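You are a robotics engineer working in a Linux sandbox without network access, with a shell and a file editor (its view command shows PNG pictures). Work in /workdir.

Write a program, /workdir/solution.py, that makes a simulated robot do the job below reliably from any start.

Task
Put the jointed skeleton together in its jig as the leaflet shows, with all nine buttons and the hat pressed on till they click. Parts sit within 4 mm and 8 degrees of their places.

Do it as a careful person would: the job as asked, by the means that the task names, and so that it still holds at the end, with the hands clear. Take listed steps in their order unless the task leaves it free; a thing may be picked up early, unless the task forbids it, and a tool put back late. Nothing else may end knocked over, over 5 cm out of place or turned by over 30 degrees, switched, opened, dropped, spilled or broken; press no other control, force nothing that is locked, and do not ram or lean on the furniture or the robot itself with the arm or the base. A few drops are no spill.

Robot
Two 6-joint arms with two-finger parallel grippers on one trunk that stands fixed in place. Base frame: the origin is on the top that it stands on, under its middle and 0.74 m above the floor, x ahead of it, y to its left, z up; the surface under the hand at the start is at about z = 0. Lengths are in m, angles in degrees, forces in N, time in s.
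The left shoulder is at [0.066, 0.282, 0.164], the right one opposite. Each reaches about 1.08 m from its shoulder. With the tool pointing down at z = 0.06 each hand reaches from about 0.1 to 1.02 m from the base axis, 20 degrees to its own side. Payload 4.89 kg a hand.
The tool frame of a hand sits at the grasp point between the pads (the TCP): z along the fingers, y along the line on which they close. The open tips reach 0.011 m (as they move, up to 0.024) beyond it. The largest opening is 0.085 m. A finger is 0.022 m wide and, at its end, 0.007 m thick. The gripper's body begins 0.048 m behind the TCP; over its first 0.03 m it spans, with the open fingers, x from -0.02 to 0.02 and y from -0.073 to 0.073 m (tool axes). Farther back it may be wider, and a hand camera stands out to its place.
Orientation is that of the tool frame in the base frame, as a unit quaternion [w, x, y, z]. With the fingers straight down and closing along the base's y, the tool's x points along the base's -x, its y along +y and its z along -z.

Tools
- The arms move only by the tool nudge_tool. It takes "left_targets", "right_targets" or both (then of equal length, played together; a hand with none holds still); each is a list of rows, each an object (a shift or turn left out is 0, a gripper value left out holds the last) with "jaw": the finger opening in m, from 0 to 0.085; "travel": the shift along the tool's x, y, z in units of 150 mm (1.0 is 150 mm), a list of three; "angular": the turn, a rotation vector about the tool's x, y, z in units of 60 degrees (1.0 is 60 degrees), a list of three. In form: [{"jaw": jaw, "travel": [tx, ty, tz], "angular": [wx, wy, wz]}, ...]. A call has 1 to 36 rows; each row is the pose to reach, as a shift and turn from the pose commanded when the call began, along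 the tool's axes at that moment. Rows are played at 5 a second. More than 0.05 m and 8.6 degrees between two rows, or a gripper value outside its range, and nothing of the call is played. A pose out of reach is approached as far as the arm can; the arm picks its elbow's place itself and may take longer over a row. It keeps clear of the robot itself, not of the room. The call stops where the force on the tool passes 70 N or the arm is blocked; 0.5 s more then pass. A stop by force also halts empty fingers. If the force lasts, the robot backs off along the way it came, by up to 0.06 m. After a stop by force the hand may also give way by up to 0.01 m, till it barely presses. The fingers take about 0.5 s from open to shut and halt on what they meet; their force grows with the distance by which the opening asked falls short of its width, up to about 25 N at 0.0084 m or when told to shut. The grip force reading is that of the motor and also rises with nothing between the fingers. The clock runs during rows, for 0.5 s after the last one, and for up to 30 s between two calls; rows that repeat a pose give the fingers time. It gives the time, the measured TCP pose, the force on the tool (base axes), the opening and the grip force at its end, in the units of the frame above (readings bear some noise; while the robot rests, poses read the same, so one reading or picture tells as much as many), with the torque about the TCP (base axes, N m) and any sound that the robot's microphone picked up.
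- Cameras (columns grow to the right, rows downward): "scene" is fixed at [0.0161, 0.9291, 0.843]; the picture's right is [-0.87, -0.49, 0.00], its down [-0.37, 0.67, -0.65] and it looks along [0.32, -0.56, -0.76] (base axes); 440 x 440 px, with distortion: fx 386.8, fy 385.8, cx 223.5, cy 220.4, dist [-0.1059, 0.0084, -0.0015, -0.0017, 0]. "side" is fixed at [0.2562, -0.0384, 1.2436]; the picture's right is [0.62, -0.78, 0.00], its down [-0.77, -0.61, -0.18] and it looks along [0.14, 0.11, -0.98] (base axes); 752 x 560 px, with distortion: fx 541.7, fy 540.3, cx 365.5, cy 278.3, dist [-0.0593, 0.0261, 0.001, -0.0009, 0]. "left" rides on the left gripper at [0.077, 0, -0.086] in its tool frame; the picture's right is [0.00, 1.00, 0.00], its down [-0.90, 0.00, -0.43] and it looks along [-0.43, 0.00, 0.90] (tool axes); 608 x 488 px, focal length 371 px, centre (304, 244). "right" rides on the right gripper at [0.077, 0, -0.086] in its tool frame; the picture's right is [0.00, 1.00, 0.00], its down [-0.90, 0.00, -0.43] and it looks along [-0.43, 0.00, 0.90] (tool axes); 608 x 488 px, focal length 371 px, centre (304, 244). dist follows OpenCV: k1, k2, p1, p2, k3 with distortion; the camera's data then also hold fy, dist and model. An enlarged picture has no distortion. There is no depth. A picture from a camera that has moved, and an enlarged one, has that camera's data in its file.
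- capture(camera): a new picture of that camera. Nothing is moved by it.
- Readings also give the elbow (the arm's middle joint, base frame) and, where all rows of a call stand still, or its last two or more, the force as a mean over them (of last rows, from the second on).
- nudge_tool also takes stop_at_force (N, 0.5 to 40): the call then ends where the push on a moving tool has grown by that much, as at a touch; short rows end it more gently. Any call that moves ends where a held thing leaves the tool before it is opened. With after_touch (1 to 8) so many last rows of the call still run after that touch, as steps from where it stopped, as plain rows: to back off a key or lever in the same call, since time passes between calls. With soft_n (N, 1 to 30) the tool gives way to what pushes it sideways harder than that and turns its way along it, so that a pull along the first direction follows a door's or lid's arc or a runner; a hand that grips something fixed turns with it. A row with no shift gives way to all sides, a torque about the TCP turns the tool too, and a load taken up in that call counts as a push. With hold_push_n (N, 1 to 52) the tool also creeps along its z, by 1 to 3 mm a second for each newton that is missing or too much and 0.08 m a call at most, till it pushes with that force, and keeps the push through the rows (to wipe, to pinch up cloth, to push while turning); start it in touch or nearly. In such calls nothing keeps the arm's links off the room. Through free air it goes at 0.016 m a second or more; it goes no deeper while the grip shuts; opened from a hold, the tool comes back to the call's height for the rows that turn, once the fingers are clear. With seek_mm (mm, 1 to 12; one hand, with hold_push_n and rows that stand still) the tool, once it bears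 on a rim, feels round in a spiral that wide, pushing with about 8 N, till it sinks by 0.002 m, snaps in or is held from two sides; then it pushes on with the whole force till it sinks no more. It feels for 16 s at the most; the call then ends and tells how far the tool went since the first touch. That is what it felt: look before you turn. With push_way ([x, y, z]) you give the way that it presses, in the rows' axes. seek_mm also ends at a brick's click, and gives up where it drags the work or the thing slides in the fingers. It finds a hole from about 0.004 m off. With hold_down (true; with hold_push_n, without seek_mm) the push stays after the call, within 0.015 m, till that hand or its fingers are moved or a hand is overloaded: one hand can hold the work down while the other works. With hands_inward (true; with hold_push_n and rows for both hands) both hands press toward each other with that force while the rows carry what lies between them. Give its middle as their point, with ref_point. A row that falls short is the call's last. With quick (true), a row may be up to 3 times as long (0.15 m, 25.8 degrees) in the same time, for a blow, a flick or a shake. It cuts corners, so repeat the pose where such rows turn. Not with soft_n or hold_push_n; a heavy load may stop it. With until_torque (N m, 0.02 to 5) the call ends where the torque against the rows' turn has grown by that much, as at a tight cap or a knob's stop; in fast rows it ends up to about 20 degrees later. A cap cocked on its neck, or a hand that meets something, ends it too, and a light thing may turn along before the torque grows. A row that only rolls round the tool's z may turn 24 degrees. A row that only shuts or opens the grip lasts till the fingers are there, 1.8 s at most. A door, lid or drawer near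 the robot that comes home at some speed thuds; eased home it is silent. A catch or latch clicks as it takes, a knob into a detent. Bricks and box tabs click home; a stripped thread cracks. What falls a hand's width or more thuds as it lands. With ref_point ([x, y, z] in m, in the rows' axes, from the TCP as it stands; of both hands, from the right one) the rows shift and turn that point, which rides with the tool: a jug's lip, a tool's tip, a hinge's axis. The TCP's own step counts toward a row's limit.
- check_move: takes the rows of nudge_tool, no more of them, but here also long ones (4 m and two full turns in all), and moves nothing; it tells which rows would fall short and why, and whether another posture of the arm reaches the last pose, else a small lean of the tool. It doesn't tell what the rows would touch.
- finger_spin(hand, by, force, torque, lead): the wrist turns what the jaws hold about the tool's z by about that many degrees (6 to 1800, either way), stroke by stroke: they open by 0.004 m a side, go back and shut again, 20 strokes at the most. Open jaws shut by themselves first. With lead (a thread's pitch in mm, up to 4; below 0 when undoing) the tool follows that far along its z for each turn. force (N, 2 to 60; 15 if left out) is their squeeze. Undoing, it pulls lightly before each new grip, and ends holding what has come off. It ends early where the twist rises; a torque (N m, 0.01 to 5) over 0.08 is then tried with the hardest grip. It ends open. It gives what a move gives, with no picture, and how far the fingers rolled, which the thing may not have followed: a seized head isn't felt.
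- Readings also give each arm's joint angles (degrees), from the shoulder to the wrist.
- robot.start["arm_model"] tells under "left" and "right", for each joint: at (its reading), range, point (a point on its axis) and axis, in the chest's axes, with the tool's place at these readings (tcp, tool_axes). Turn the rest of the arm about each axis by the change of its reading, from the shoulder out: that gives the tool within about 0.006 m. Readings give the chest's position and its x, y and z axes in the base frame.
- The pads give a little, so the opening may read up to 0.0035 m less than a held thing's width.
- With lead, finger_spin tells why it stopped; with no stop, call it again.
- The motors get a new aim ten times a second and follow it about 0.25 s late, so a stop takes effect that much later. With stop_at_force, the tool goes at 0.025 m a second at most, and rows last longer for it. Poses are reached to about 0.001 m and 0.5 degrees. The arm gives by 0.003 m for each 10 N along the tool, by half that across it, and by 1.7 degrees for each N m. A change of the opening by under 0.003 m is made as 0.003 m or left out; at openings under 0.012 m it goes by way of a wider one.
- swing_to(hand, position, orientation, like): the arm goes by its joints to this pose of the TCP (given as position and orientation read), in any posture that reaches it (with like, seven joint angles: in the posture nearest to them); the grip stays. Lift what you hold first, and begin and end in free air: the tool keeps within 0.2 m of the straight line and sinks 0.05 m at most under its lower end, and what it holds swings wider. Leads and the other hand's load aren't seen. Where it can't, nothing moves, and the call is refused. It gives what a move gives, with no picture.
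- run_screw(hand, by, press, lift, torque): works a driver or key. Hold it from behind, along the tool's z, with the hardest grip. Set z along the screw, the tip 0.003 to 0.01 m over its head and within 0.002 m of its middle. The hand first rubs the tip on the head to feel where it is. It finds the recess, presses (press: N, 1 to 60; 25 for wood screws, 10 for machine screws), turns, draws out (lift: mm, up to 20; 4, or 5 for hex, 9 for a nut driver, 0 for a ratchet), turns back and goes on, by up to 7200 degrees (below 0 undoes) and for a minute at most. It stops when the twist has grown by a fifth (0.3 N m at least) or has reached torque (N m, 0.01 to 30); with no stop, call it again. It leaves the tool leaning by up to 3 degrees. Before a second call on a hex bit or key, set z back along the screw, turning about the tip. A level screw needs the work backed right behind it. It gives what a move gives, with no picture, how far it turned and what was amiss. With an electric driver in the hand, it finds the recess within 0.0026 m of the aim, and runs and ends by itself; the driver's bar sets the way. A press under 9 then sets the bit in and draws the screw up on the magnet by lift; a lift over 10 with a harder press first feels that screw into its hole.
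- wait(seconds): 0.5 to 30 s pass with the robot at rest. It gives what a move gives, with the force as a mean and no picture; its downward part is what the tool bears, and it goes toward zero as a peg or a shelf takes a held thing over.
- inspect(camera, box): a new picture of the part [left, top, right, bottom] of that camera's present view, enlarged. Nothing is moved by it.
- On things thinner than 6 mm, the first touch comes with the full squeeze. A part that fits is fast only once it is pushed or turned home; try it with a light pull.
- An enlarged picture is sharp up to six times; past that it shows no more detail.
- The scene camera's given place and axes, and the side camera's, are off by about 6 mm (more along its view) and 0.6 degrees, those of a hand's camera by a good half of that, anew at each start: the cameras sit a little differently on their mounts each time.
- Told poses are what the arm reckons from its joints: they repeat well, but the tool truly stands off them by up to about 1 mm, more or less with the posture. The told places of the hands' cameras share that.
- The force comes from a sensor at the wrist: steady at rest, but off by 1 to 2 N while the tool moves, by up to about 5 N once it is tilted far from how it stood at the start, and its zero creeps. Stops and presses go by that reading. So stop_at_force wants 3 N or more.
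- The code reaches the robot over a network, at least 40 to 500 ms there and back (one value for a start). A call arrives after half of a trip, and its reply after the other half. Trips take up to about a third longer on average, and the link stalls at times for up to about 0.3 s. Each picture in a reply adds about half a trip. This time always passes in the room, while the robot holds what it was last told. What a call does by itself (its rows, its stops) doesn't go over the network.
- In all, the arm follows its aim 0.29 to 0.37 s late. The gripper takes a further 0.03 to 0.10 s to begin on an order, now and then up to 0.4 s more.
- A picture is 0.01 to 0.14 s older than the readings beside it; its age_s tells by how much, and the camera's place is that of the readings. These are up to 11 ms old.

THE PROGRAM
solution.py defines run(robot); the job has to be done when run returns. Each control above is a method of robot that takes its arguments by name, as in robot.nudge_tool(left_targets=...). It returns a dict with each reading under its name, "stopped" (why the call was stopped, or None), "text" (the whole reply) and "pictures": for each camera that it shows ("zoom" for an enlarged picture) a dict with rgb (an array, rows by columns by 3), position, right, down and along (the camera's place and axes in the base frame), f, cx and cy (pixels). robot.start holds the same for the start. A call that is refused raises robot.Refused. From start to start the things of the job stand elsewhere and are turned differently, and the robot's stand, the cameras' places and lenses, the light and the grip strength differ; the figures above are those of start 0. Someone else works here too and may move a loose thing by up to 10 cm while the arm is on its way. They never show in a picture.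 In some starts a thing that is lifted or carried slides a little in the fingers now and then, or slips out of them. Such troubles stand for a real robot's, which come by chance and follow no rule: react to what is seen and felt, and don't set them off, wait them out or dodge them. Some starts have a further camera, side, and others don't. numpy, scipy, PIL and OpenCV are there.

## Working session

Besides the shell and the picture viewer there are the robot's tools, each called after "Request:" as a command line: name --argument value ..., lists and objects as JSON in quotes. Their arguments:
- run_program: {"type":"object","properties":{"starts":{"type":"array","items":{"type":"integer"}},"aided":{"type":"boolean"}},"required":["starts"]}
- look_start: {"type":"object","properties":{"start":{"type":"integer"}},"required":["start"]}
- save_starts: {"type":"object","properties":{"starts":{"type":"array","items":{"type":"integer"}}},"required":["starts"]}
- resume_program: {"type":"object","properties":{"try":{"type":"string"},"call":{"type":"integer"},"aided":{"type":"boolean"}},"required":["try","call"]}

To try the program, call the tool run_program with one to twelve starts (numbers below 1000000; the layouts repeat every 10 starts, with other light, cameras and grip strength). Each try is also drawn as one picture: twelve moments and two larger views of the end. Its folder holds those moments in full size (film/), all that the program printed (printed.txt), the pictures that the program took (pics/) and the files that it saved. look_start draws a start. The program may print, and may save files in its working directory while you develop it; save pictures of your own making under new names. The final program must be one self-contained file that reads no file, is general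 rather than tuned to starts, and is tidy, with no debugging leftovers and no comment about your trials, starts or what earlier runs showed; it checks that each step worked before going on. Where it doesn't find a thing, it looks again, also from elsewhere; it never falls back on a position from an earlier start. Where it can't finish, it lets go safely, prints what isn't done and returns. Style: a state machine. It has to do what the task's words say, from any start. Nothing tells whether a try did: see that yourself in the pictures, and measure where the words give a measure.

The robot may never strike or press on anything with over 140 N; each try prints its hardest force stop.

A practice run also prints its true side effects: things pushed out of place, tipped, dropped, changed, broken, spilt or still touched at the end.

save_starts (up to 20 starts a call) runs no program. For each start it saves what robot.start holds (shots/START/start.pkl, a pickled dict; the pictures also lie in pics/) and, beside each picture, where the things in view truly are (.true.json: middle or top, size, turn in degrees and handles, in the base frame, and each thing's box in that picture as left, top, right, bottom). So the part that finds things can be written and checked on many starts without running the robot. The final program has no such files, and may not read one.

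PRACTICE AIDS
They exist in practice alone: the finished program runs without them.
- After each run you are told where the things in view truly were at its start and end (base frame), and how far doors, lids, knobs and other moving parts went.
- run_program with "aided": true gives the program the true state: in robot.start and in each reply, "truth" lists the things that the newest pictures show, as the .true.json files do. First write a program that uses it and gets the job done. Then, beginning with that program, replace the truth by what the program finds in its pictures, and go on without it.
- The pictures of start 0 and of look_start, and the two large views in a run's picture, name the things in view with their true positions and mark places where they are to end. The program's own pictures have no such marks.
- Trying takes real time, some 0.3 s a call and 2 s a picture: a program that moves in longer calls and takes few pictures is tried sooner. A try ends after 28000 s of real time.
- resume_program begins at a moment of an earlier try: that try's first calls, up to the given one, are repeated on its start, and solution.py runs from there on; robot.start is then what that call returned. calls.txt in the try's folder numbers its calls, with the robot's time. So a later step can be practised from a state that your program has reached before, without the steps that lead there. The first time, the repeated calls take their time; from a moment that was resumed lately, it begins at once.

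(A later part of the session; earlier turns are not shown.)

View /tmp/side0.png

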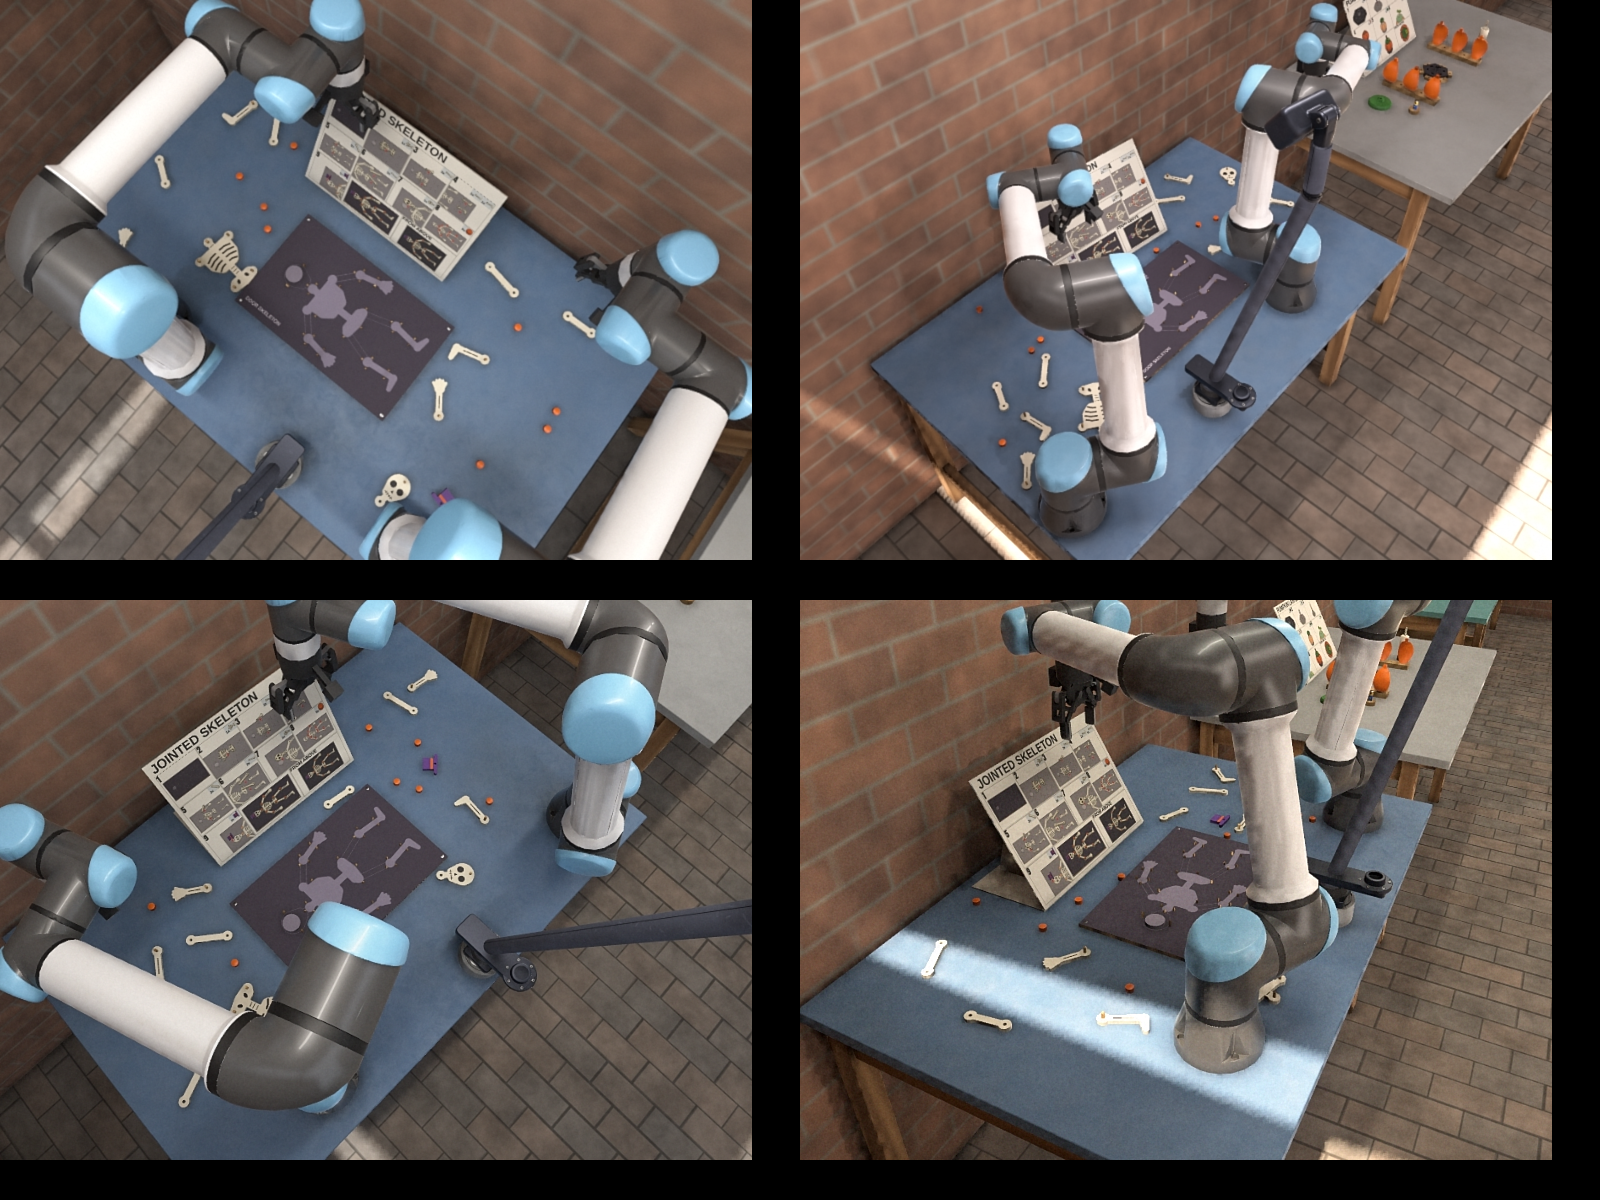

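View /tmp/side4.png

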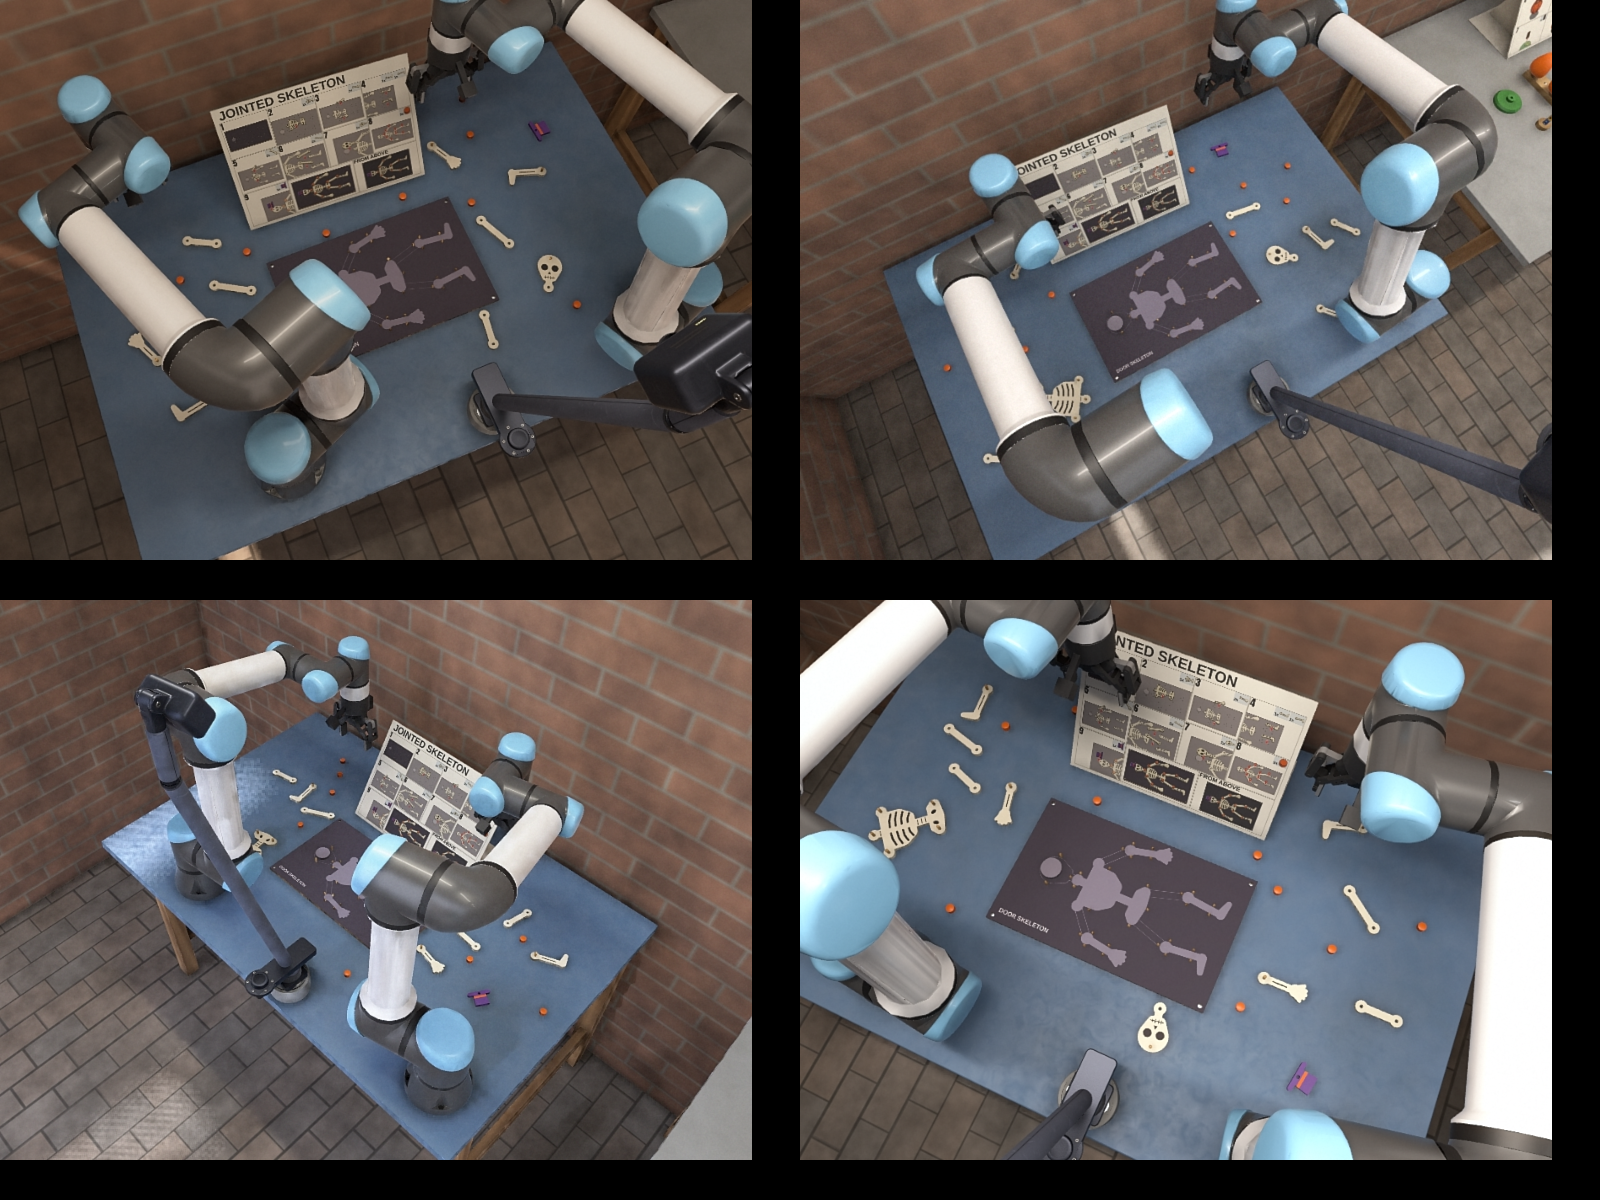

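```bash
mkdir -p /workdir/dev && cd /workdir && cat > dev/base.py <<'EOF'
import numpy as np, cv2, pickle
from scipy.spatial.transform import Rotation as Rot
DOWN=np.diag([-1.,1,-1])
def Rz(a): return Rot.from_euler('z',a,degrees=True).as_matrix()
def Ry(a): return Rot.from_euler('y',a,degrees=True).as_matrix()
def q2R(q): return Rot.from_quat([q[1],q[2],q[3],q[0]]).as_matrix()
def R2q(R):
    q=Rot.from_matrix(R).as_quat(); return [float(q[3]),float(q[0]),float(q[1]),float(q[2])]
class H:
    def __init__(s,robot,side):
        s.r=robot; s.side=side; s.upd(robot.start); s.p=s.mp.copy(); s.R=s.mR.copy()
    def upd(s,o):
        s.o=o; s.mp=np.array(o[s.side+'_position']); s.mR=q2R(o[s.side+'_orientation'])
    def go(s,p,R,jaw=None,step=0.045,**kw):
        p=np.array(p,float)
        while True:
            d=s.R.T@(p-s.p); w=Rot.from_matrix(s.R.T@R).as_rotvec(degrees=True)
            n=max(1,int(np.ceil(max(np.linalg.norm(d)/step,np.linalg.norm(w)/8))))
            m=min(n,36)
            rows=[dict(travel=list(d*(i+1)/n/0.15),angular=list(w*(i+1)/n/60)) for i in range(m)]
            if jaw is not None:
                for r in rows: r['jaw']=jaw
            o=s.r.nudge_tool(**{s.side+'_targets':rows},**kw)
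            s.p=s.p+s.R@d*m/n; s.R=s.R@Rot.from_rotvec(w*m/n,degrees=True).as_matrix()
            s.upd(o)
            if o['stopped']: s.p=s.mp.copy(); s.R=s.mR.copy(); print('STOPPED',o['stopped']); break
            if m==n: break
        return o
EOF
cat dev/base.py > solution.py; cat >> solution.py <<'EOF'
def run(robot):
    print(robot.start.get('truth'))
    L=H(robot,'left'); R=H(robot,'right')
    o=L.go([0.55,0.31,0.33],DOWN)
    print(o['text']); print(o.keys(), o['pictures'].keys())
    # leaflet
    o=L.go([0.43,0.12,0.27],Ry(-22)@DOWN)
    print(o['text'])
    o=robot.capture(camera='left'); print(o['text'], o.keys())
    for box in ([0,0,304,244],[304,0,608,244],[0,122,304,366],[304,122,608,366],[152,60,456,304]):
        o=robot.inspect(camera='left',box=box)
    print(o['text'],{k:(v if k!='rgb' else v.shape) for k,v in o['pictures']['zoom'].items()})
    o=L.go([0.36,0.08,0.30],Ry(25)@DOWN)
    o=robot.capture(camera='left')
    print(o.get('truth'))
    for box in ([0,0,304,244],[304,0,608,244],[0,122,304,366],[304,122,608,366],[152,60,456,304]):
        o=robot.inspect(camera='left',box=box)
EOF
```

```text
(no output)
```

Request:
run_program --starts '[0]' --aided true

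```text
start 0: the program ran to its end; ended at 11 s after 15 calls; force stops 0; side effects: none; picture: runs/002_start0/film.png
truly, at the start (base frame, m): rib cage middle [0.269, 0.396, 0.011], turned -6.0 degrees; forearm bone middle [0.138, 0.618, 0.011], turned 120.0 degrees; shin bone middle [0.584, 0.629, 0.011], turned -100.0 degrees; forearm bone middle [0.328, -0.19, 0.011], turned 125.0 degrees; shin bone middle [0.445, -0.187, 0.011], turned -165.0 degrees; skull middle [0.105, -0.23, 0.007], turned -104.0 degrees; upper arm bone middle [0.34, 0.672, 0.004], turned 147.0 degrees; thigh bone middle [0.605, 0.53, 0.004], turned 122.0 degrees; upper arm bone middle [0.666, -0.343, 0.004], turned 1.0 degrees; thigh bone middle [0.639, -0.139, 0.004], turned -11.0 degrees; orange button middle [0.39, 0.371, 0.006], turned 164.0 degrees; orange button middle [0.427, 0.415, 0.006], turned 71.0 degrees; orange button middle [0.592, 0.46, 0.006], turned 11.0 degrees; orange button middle [0.449, 0.513, 0.006], turned -9.0 degrees; orange button middle [0.472, -0.414, 0.006], turned -11.0 degrees; orange button middle [0.272, -0.347, 0.006], turned -72.0 degrees
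truly, at the end (base frame, m): rib cage middle [0.269, 0.396, 0.011], turned -6.0 degrees; forearm bone middle [0.138, 0.618, 0.011], turned 120.0 degrees; shin bone middle [0.584, 0.629, 0.011], turned -100.0 degrees; forearm bone middle [0.328, -0.19, 0.011], turned 125.0 degrees; shin bone middle [0.445, -0.187, 0.011], turned -165.0 degrees; skull middle [0.105, -0.23, 0.007], turned -104.0 degrees; upper arm bone middle [0.34, 0.672, 0.004], turned 147.0 degrees; thigh bone middle [0.605, 0.53, 0.004], turned 122.0 degrees; upper arm bone middle [0.666, -0.343, 0.004], turned 1.0 degrees; thigh bone middle [0.639, -0.139, 0.004], turned -11.0 degrees; orange button middle [0.39, 0.371, 0.006], turned 164.0 degrees; orange button middle [0.427, 0.415, 0.006], turned 71.0 degrees; orange button middle [0.592, 0.46, 0.006], turned 11.0 degrees; orange button middle [0.449, 0.513, 0.006], turned -9.0 degrees; orange button middle [0.472, -0.414, 0.006], turned -11.0 degrees; orange button middle [0.272, -0.347, 0.006], turned -72.0 degrees
0.3209]), 'right': array([-3.e-04,  1.e+00, -2.e-04]), 'down': array([6.746e-01, 3.000e-04, 7.382e-01]), 'along': array([ 0.7382,  0.    , -0.6746]), 'f': 742.1, 'cx': 304.0, 'cy': 368.0, 'age_s': 0.049, 'rgb': (488, 608, 3)}
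[{'name': 'rib cage', 'centre': [0.269, 0.396, 0.011], 'size': [0.114, 0.153, 0.022], 'yaw': -6.0, 'tilt': 0, 'foot_top_z': [0.0, 0.022]}, {'name': 'forearm bone', 'centre': [0.138, 0.618, 0.011], 'size': [0.034, 0.094, 0.022], 'yaw': 120.0, 'tilt': 0, 'foot_top_z': [0.0, 0.022]}, {'name': 'shin bone', 'centre': [0.584, 0.629, 0.011], 'size': [0.042, 0.09, 0.022], 'yaw': -100.0, 'tilt': 0, 'foot_top_z': [0.0, 0.022]}, {'name': 'forearm bone', 'centre': [0.328, -0.19, 0.011], 'size': [0.034, 0.094, 0.022], 'yaw': 125.0, 'tilt': 0, 'foot_top_z': [0.0, 0.022]}, {'name': 'shin bone', 'centre': [0.445, -0.187, 0.011], 'size': [0.042, 0.09, 0.022], 'yaw': -165.0, 'tilt': 0, 'foot_top_z': [0.0, 0.022]}, {'name': 'skull', 'centre': [0.105, -0.23, 0.007], 'size': [0.054, 0.088, 0.014], 'yaw': -104.0, 'tilt': 0, 'foot_top_z': [0.0, 0.014]}, {'name': 'upper arm bone', 'centre': [0.34, 0.672, 0.004], 'size': [0.022, 0.088, 0.008], 'yaw': 147.0, 'tilt': 0, 'foot_top_z': [0.0, 0.008]}, {'name': 'thigh bone', 'centre': [0.605, 0.53, 0.004], 'size': [0.022, 0.104, 0.008], 'yaw': 122.0, 'tilt': 0, 'foot_top_z': [0.0, 0.008]}, {'name': 'upper arm bone', 'centre': [0.666, -0.343, 0.004], 'size': [0.022, 0.088, 0.008], 'yaw': 1.0, 'tilt': 0, 'foot_top_z': [0.0, 0.008]}, {'name': 'thigh bone', 'centre': [0.639, -0.139, 0.004], 'size': [0.022, 0.104, 0.008], 'yaw': -11.0, 'tilt': 0, 'foot_top_z': [0.0, 0.008]}, {'name': 'orange button', 'centre': [0.39, 0.371, 0.006], 'size': [0.016, 0.016, 0.011], 'yaw': 164.0, 'tilt': 0, 'foot_top_z': [0.0, 0.011]}, {'name': 'orange button', 'centre': [0.427, 0.415, 0.006], 'size': [0.016, 0.016, 0.011], 'yaw': 71.0, 'tilt': 0, 'foot_top_z': [0.0, 0.011]}, {'name': 'orange button', 'centre': [0.592, 0.46, 0.006], 'size': [0.016, 0.016, 0.011], 'yaw': 11.0,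 'tilt': 0, 'foot_top_z': [0.0, 0.011]}, {'name': 'orange button', 'centre': [0.449, 0.513, 0.006], 'size': [0.016, 0.016, 0.011], 'yaw': -9.0, 'tilt': 0, 'foot_top_z': [0.0, 0.011]}, {'name': 'orange button', 'centre': [0.472, -0.414, 0.006], 'size': [0.016, 0.016, 0.011], 'yaw': -11.0, 'tilt': 0, 'foot_top_z': [0.0, 0.011]}, {'name': 'orange button', 'centre': [0.272, -0.347, 0.006], 'size': [0.016, 0.016, 0.011], 'yaw': -72.0, 'tilt': 0, 'foot_top_z': [0.0, 0.011]}]
```

```bash
cd /workdir/runs/002_start0; ls -R . | head -80; cat calls.txt; cut -c1-400 printed.txt | head -120
```

```text
.:
calls.txt
film
film.png
pics
printed.txt
solution.py

./film:
00_0s.png
01_0s.png
02_5s.png
03_5s.png
04_5s.png
05_5s.png
06_10s.png
07_10s.png
08_10s.png
09_10s.png
10_11s.png
11_11s.png

./pics:
000_left.json
000_left.png
000_right.json
000_right.png
000_scene.json
000_scene.png
000_side.json
000_side.png
003_left.json
003_left.png
004_zoom.json
004_zoom.png
005_zoom.json
005_zoom.png
006_zoom.json
006_zoom.png
008_zoom.json
008_zoom.png
009_zoom.json
009_zoom.png
011_left.json
011_left.png
012_zoom.json
012_zoom.png
013_zoom.json
013_zoom.png
014_zoom.json
014_zoom.png
015_zoom.json
015_zoom.png
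017_zoom.json
017_zoom.png
1 1.3 s nudge_tool
2 3.4 s nudge_tool
3 3.7 s capture
4 4.2 s inspect
5 4.7 s inspect
6 5.1 s inspect
7 5.5 s inspect
8 6.0 s inspect
9 8.2 s nudge_tool
10 8.5 s capture
11 9.0 s inspect
12 9.4 s inspect
13 9.9 s inspect
14 10.3 s inspect
15 10.8 s inspect
[{'name': 'rib cage', 'centre': [0.269, 0.396, 0.011], 'size': [0.114, 0.153, 0.022], 'yaw': -6.0, 'tilt': 0, 'foot_top_z': [0.0, 0.022]}, {'name': 'forearm bone', 'centre': [0.138, 0.618, 0.011], 'size': [0.034, 0.094, 0.022], 'yaw': 120.0, 'tilt': 0, 'foot_top_z': [0.0, 0.022]}, {'name': 'shin bone', 'centre': [0.584, 0.629, 0.011], 'size': [0.042, 0.09, 0.022], 'yaw': -100.0, 'tilt': 0, 'foot_t
clock: 1.3
left_position: [0.5498, 0.3101, 0.3302]
left_orientation: [0.002, 0.0, 1.0, 0.0]
left_contact_force: [-0.2, -0.5, 0.3]
left_moment: [0.06, -0.01, 0.0]
left_width: 0.0852
left_finger_force: 0.0
left_joint angles: [-2.9, -1.2, 0.0, 93.7, 92.7, 89.9, -2.9]
left_elbow: [0.0521, 0.4131, 0.5889]
right_position: [0.6574, -0.2748, 0.2706]
right_orientation: [-0.001, 0.0, 1.0, 0.001]
right_contact_force: [0.4, 0.0, 0.1]
right_moment: [0.0, 0.05, 0.0]
right_width: 0.0852
right_finger_force: 0.1
right_joint angles: [1.0, 15.4, 0.0, 83.5, 98.8, 89.9, 1.0]
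right_elbow: [0.1728, -0.4109, 0.574]
left joints allow a turn about the tool's z of: [170.0, -170.0]
chest position: [0.0002, 0.0001, 0.1642]
chest axes: [[1.0, 0.0001, 0.0], [-0.0001, 1.0, 0.0], [0.0, 0.0, 1.0]]
dict_keys(['stopped', 'text', 'clock', 'left_position', 'left_orientation', 'left_contact_force', 'left_moment', 'left_width', 'left_finger_force', 'left_joint angles', 'left_elbow', 'right_position', 'right_orientation', 'right_contact_force', 'right_moment', 'right_width', 'right_finger_force', 'right_joint angles', 'right_elbow', "left joints allow a turn about the tool's z of", 'chest position
clock: 3.4
left_position: [0.429, 0.1202, 0.2701]
left_orientation: [0.192, 0.001, 0.981, 0.001]
left_contact_force: [0.2, -0.7, 0.6]
left_moment: [0.09, 0.07, 0.03]
left_width: 0.0852
left_finger_force: 0.0
left_joint angles: [28.1, -10.9, 0.0, 118.8, 127.6, 100.4, 26.2]
left_elbow: [-0.0139, 0.4521, 0.5808]
right_position: [0.6573, -0.275, 0.2706]
right_orientation: [-0.001, 0.0, 1.0, 0.0]
right_contact_force: [0.3, -0.2, 0.0]
right_moment: [0.03, 0.04, 0.0]
right_width: 0.0852
right_finger_force: 0.1
right_joint angles: [1.0, 15.4, 0.0, 83.5, 98.8, 90.0, 1.0]
right_elbow: [0.1728, -0.4109, 0.574]
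left joints allow a turn about the tool's z of: [200.0, -140.0]
chest position: [0.0002, 0.0001, 0.1642]
chest axes: [[1.0, 0.0, 0.0], [0.0, 1.0, 0.0], [0.0, 0.0, 1.0]]
taken dict_keys(['stopped', 'text', 'taken', 'truth', 'pictures'])
2.00 times; it has an f, cx and cy of its own {'position': array([0.3251, 0.1211, 0.3209]), 'right': array([-3.e-04,  1.e+00, -2.e-04]), 'down': array([6.746e-01, 3.000e-04, 7.382e-01]), 'along': array([ 0.7382,  0.    , -0.6746]), 'f': 742.1, 'cx': 304.0, 'cy': 368.0, 'age_s': 0.049, 'rgb': (488, 608, 3)}
[{'name': 'rib cage', 'centre': [0.269, 0.396, 0.011], 'size': [0.114, 0.153, 0.022], 'yaw': -6.0, 'tilt': 0, 'foot_top_z': [0.0, 0.022]}, {'name': 'forearm bone', 'centre': [0.138, 0.618, 0.011], 'size': [0.034, 0.094, 0.022], 'yaw': 120.0, 'tilt': 0, 'foot_top_z': [0.0, 0.022]}, {'name': 'shin bone', 'centre': [0.584, 0.629, 0.011], 'size': [0.042, 0.09, 0.022], 'yaw': -100.0, 'tilt': 0, 'foot_t
```

```bash
cd /workdir/runs/002_start0/pics; python3 -c "
from PIL import Image
def g(names,out,rot=True):
    W=Image.new('RGB',(1216,976))
    for i,n in enumerate(names):
        im=Image.open(n)
        if rot: im=im.rotate(180)
        W.paste(im,((i%2)*608,(i//2)*488))
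    W.save(out)
g(['008_zoom.png','006_zoom.png','005_zoom.png','004_zoom.png'],'/tmp/a.png')
g(['015_zoom.png','014_zoom.png','013_zoom.png','012_zoom.png'],'/tmp/b.png')
"
```

```text
(no output)
```

View /tmp/a.png

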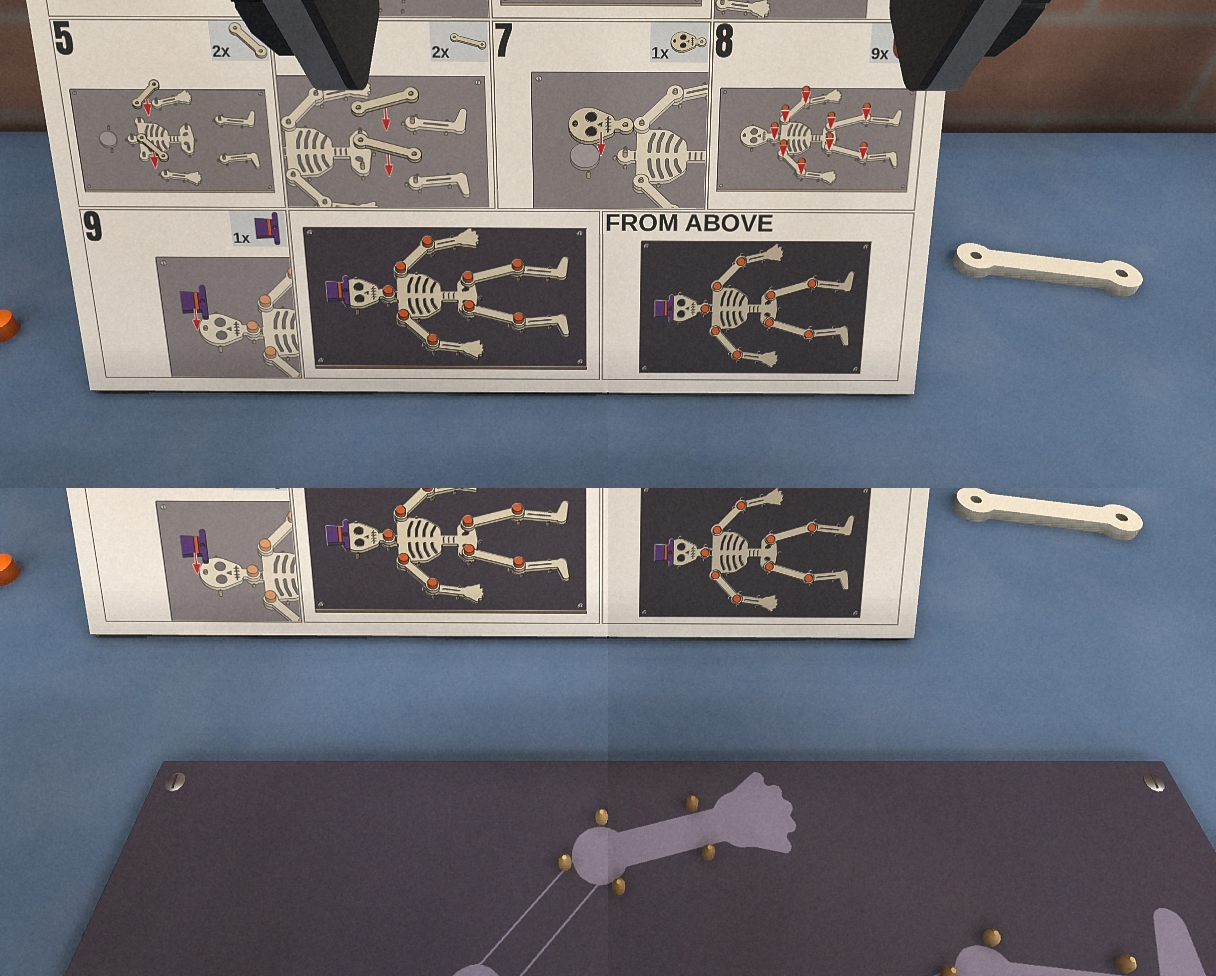

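View /tmp/b.png

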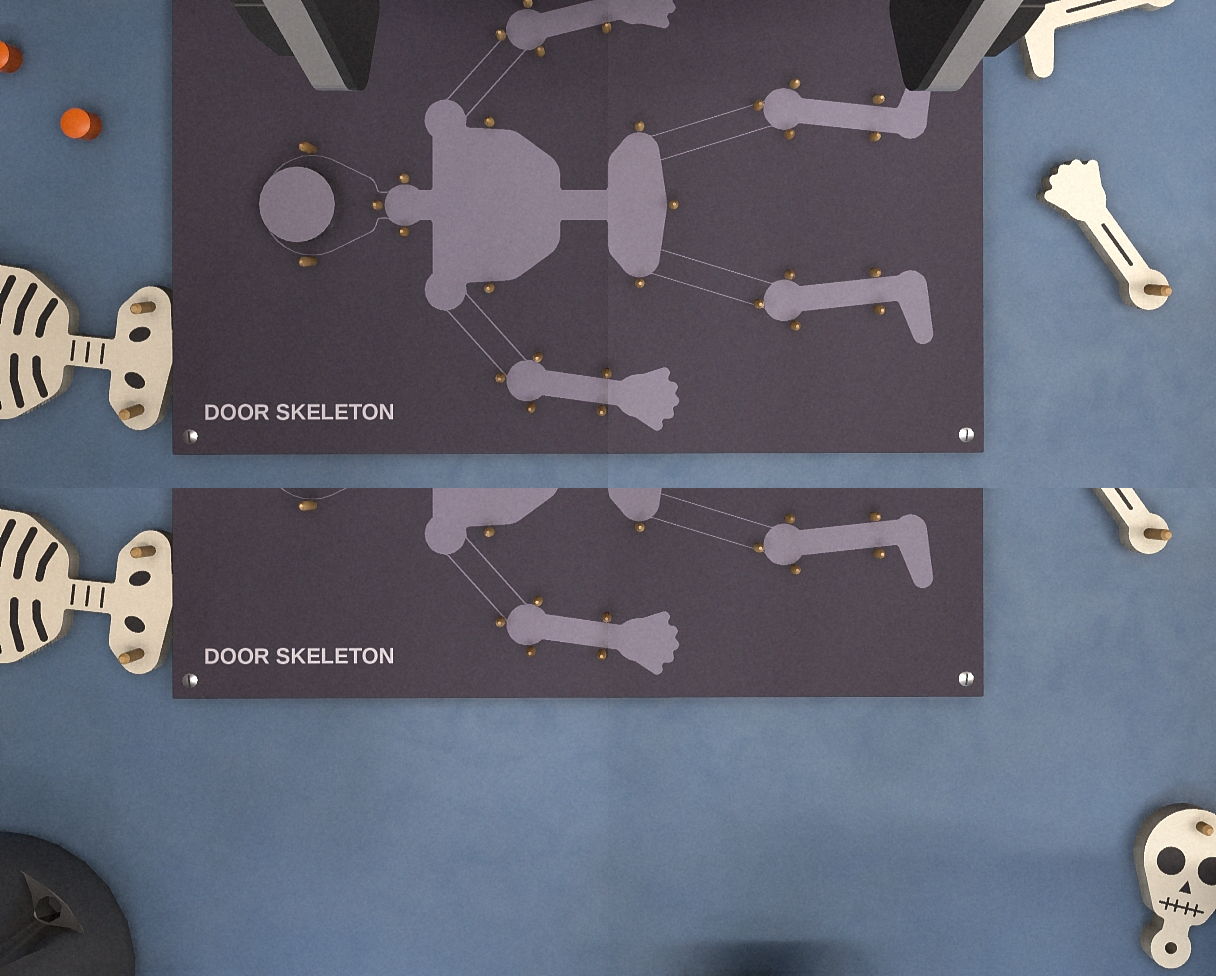

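```bash
cd /workdir && cat >> dev/base.py <<'EOF'
CAM=np.array([0.077,0,-0.086])
def cam_at(h,c,R,**kw):
    return h.go(np.array(c)-R@CAM,R,**kw)
def proj(pic,P):
    d=np.array(P)-pic['position']; z=d@pic['along']
    return np.array([pic['cx']+pic['f']*(d@pic['right'])/z,pic['cy']+pic['f']*(d@pic['down'])/z])
def campic(h):
    return dict(position=h.mp+h.mR@CAM,right=h.mR@[0,1,0],down=h.mR@[-.903,0,-.43],along=h.mR@[-.43,0,.903],f=371.1,cx=304,cy=244)
SAVED={}
def zoom_at(h,P,half,name):
    pic=campic(h); u=proj(pic,P)
    w=half*371.1/((np.array(P)-pic['position'])@pic['along']); hh=w*488/608
    u[0]=np.clip(u[0],w,608-w); u[1]=np.clip(u[1],hh,488-hh)
    o=h.r.inspect(camera=h.side,box=[int(u[0]-w),int(u[1]-hh),int(u[0]+w),int(u[1]+hh)])
    z=o['pictures']['zoom']; SAVED[name]=dict(z,tcp=h.mp.copy(),R=h.mR.copy())
    cv2.imwrite(name+'.png',z['rgb'][:,:,::-1]); return z
def shot(h,name):
    z=h.r.capture(camera=h.side)['pictures'][h.side]; SAVED[name]=dict(z,tcp=h.mp.copy(),R=h.mR.copy())
    cv2.imwrite(name+'.png',z['rgb'][:,:,::-1]); return z
def dump(): pickle.dump(SAVED,open('saved.pkl','wb'))
EOF
cat dev/base.py > solution.py; cat >> solution.py <<'EOF'
def run(robot):
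    L=H(robot,'left'); R=H(robot,'right')
    o=L.go([0.50,0.31,0.33],DOWN)
    o=L.go([0.45,0.12,0.34],Ry(-25)@DOWN)
    z=shot(L,'leaf')
    for j,(t,b) in enumerate(((150,270),(230,350))):
        for i,l in enumerate((110,240,370)):
            o=robot.inspect(camera='left',box=[l,t,l+150,b]); cv2.imwrite(f'leaf{j}{i}.png',o['pictures']['zoom']['rgb'][::-1,::-1,::-1])
    V=Ry(25.46)@DOWN
    cam_at(L,[0.33,0.08,0.36],V); shot(L,'jig')
    for x in (0.27,0.37):
        for y in (0.2,0.08,-0.04):
            cam_at(L,[x,y,0.2],V); zoom_at(L,[x,y,0.01],0.08,f'jig_{x}_{y}')
    cam_at(L,[0.33,0.3,0.3],V)
    for n,(x,y),hf in (('rib',(0.269,0.396),0.1),('shinL',(0.584,0.629),0.06),('thighL',(0.605,0.53),0.07),('upL',(0.34,0.672),0.06),('btn',(0.449,0.513),0.03)):
        cam_at(L,[x,y,0.22],V); zoom_at(L,[x,y,0.01],hf,n)
    L.go([0.45,0.513,0.15],DOWN)
    L.go([0.43,0.513,0.06],Ry(-30)@DOWN); shot(L,'btn_side0'); zoom_at(L,[0.449,0.513,0.005],0.02,'btn_side')
    L.go([0.45,0.513,0.25],DOWN)
    R.go([0.45,-0.275,0.3],DOWN)
    for n,(x,y),hf in (('shinR',(0.445,-0.187),0.06),('foreR',(0.328,-0.19),0.06),):
        cam_at(R,[x,y,0.22],V); zoom_at(R,[x,y,0.01],hf,n)
    R.go([0.33,-0.19,0.15],DOWN)
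    R.go([0.29,-0.21,0.08],Ry(-30)@DOWN); shot(R,'fore_side0'); zoom_at(R,[0.305,-0.21,0.01],0.03,'fore_side')
    R.go([0.33,-0.19,0.25],DOWN)
    R.go([0.3,-0.2,0.25],Rz(180-10)@V@np.eye(3)) if False else None
    cam_at(R,[0.24,-0.22,0.3],V); shot(R,'near'); zoom_at(R,[0.105,-0.23,0.01],0.06,'skull'); zoom_at(R,[0.16,-0.32,0.01],0.06,'hat')
    dump()
EOF
```

```text
(no output)
```

Request:
run_program --starts '[0]'

```text
start 0: the program ran to its end; ended at 62 s after 53 calls; force stops 0; side effects: none; picture: runs/003_start0/film.png
truly, at the start (base frame, m): rib cage middle [0.269, 0.396, 0.011], turned -6.0 degrees; forearm bone middle [0.138, 0.618, 0.011], turned 120.0 degrees; shin bone middle [0.584, 0.629, 0.011], turned -100.0 degrees; forearm bone middle [0.328, -0.19, 0.011], turned 125.0 degrees; shin bone middle [0.445, -0.187, 0.011], turned -165.0 degrees; skull middle [0.105, -0.23, 0.007], turned -104.0 degrees; upper arm bone middle [0.34, 0.672, 0.004], turned 147.0 degrees; thigh bone middle [0.605, 0.53, 0.004], turned 122.0 degrees; upper arm bone middle [0.666, -0.343, 0.004], turned 1.0 degrees; thigh bone middle [0.639, -0.139, 0.004], turned -11.0 degrees; orange button middle [0.39, 0.371, 0.006], turned 164.0 degrees; orange button middle [0.427, 0.415, 0.006], turned 71.0 degrees; orange button middle [0.592, 0.46, 0.006], turned 11.0 degrees; orange button middle [0.449, 0.513, 0.006], turned -9.0 degrees; orange button middle [0.472, -0.414, 0.006], turned -11.0 degrees; orange button middle [0.272, -0.347, 0.006], turned -72.0 degrees
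truly, at the end (base frame, m): rib cage middle [0.269, 0.396, 0.011], turned -6.0 degrees; forearm bone middle [0.138, 0.618, 0.011], turned 120.0 degrees; shin bone middle [0.584, 0.629, 0.011], turned -100.0 degrees; forearm bone middle [0.328, -0.19, 0.011], turned 125.0 degrees; shin bone middle [0.445, -0.187, 0.011], turned -165.0 degrees; skull middle [0.105, -0.23, 0.007], turned -104.0 degrees; upper arm bone middle [0.34, 0.672, 0.004], turned 147.0 degrees; thigh bone middle [0.605, 0.53, 0.004], turned 122.0 degrees; upper arm bone middle [0.666, -0.343, 0.004], turned 1.0 degrees; thigh bone middle [0.639, -0.139, 0.004], turned -11.0 degrees; orange button middle [0.39, 0.371, 0.006], turned 164.0 degrees; orange button middle [0.427, 0.415, 0.006], turned 71.0 degrees; orange button middle [0.592, 0.46, 0.006], turned 11.0 degrees; orange button middle [0.449, 0.513, 0.006], turned -9.0 degrees; orange button middle [0.472, -0.414, 0.006], turned -11.0 degrees; orange button middle [0.272, -0.347, 0.006], turned -72.0 degrees
```

```bash
cd /workdir; cat > dev/grid.py <<'EOF'
import sys
from PIL import Image
# grid.py out cols scale files...
out=sys.argv[1]; c=int(sys.argv[2]); sc=float(sys.argv[3]); fs=sys.argv[4:]
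ims=[Image.open(f).convert('RGB') for f in fs]
w=int(max(i.width for i in ims)*sc); h=int(max(i.height for i in ims)*sc)
W=Image.new('RGB',(w*c,h*((len(ims)+c-1)//c)))
for k,i in enumerate(ims): W.paste(i.resize((int(i.width*sc),int(i.height*sc)),Image.LANCZOS),((k%c)*w,(k//c)*h))
W.save(out)
EOF
cd runs/003_start0; ls; python3 ../../dev/grid.py /tmp/a.png 3 1 leaf12.png leaf11.png leaf10.png leaf02.png leaf01.png leaf00.png;  python3 ../../dev/grid.py /tmp/b.png 3 1 rib.png shinL.png shinR.png thighL.png upL.png foreR.png skull.png hat.png btn.png; python3 ../../dev/grid.py /tmp/c.png 2 1 btn_side0.png btn_side.png fore_side0.png fore_side.png
```

```text
btn.png
btn_side.png
btn_side0.png
calls.txt
film
film.png
foreR.png
fore_side.png
fore_side0.png
hat.png
jig.png
jig_0.27_-0.04.png
jig_0.27_0.08.png
jig_0.27_0.2.png
jig_0.37_-0.04.png
jig_0.37_0.08.png
jig_0.37_0.2.png
leaf.png
leaf00.png
leaf01.png
leaf02.png
leaf10.png
leaf11.png
leaf12.png
near.png
pics
printed.txt
rib.png
saved.pkl
shinL.png
shinR.png
skull.png
solution.py
thighL.png
upL.png
```

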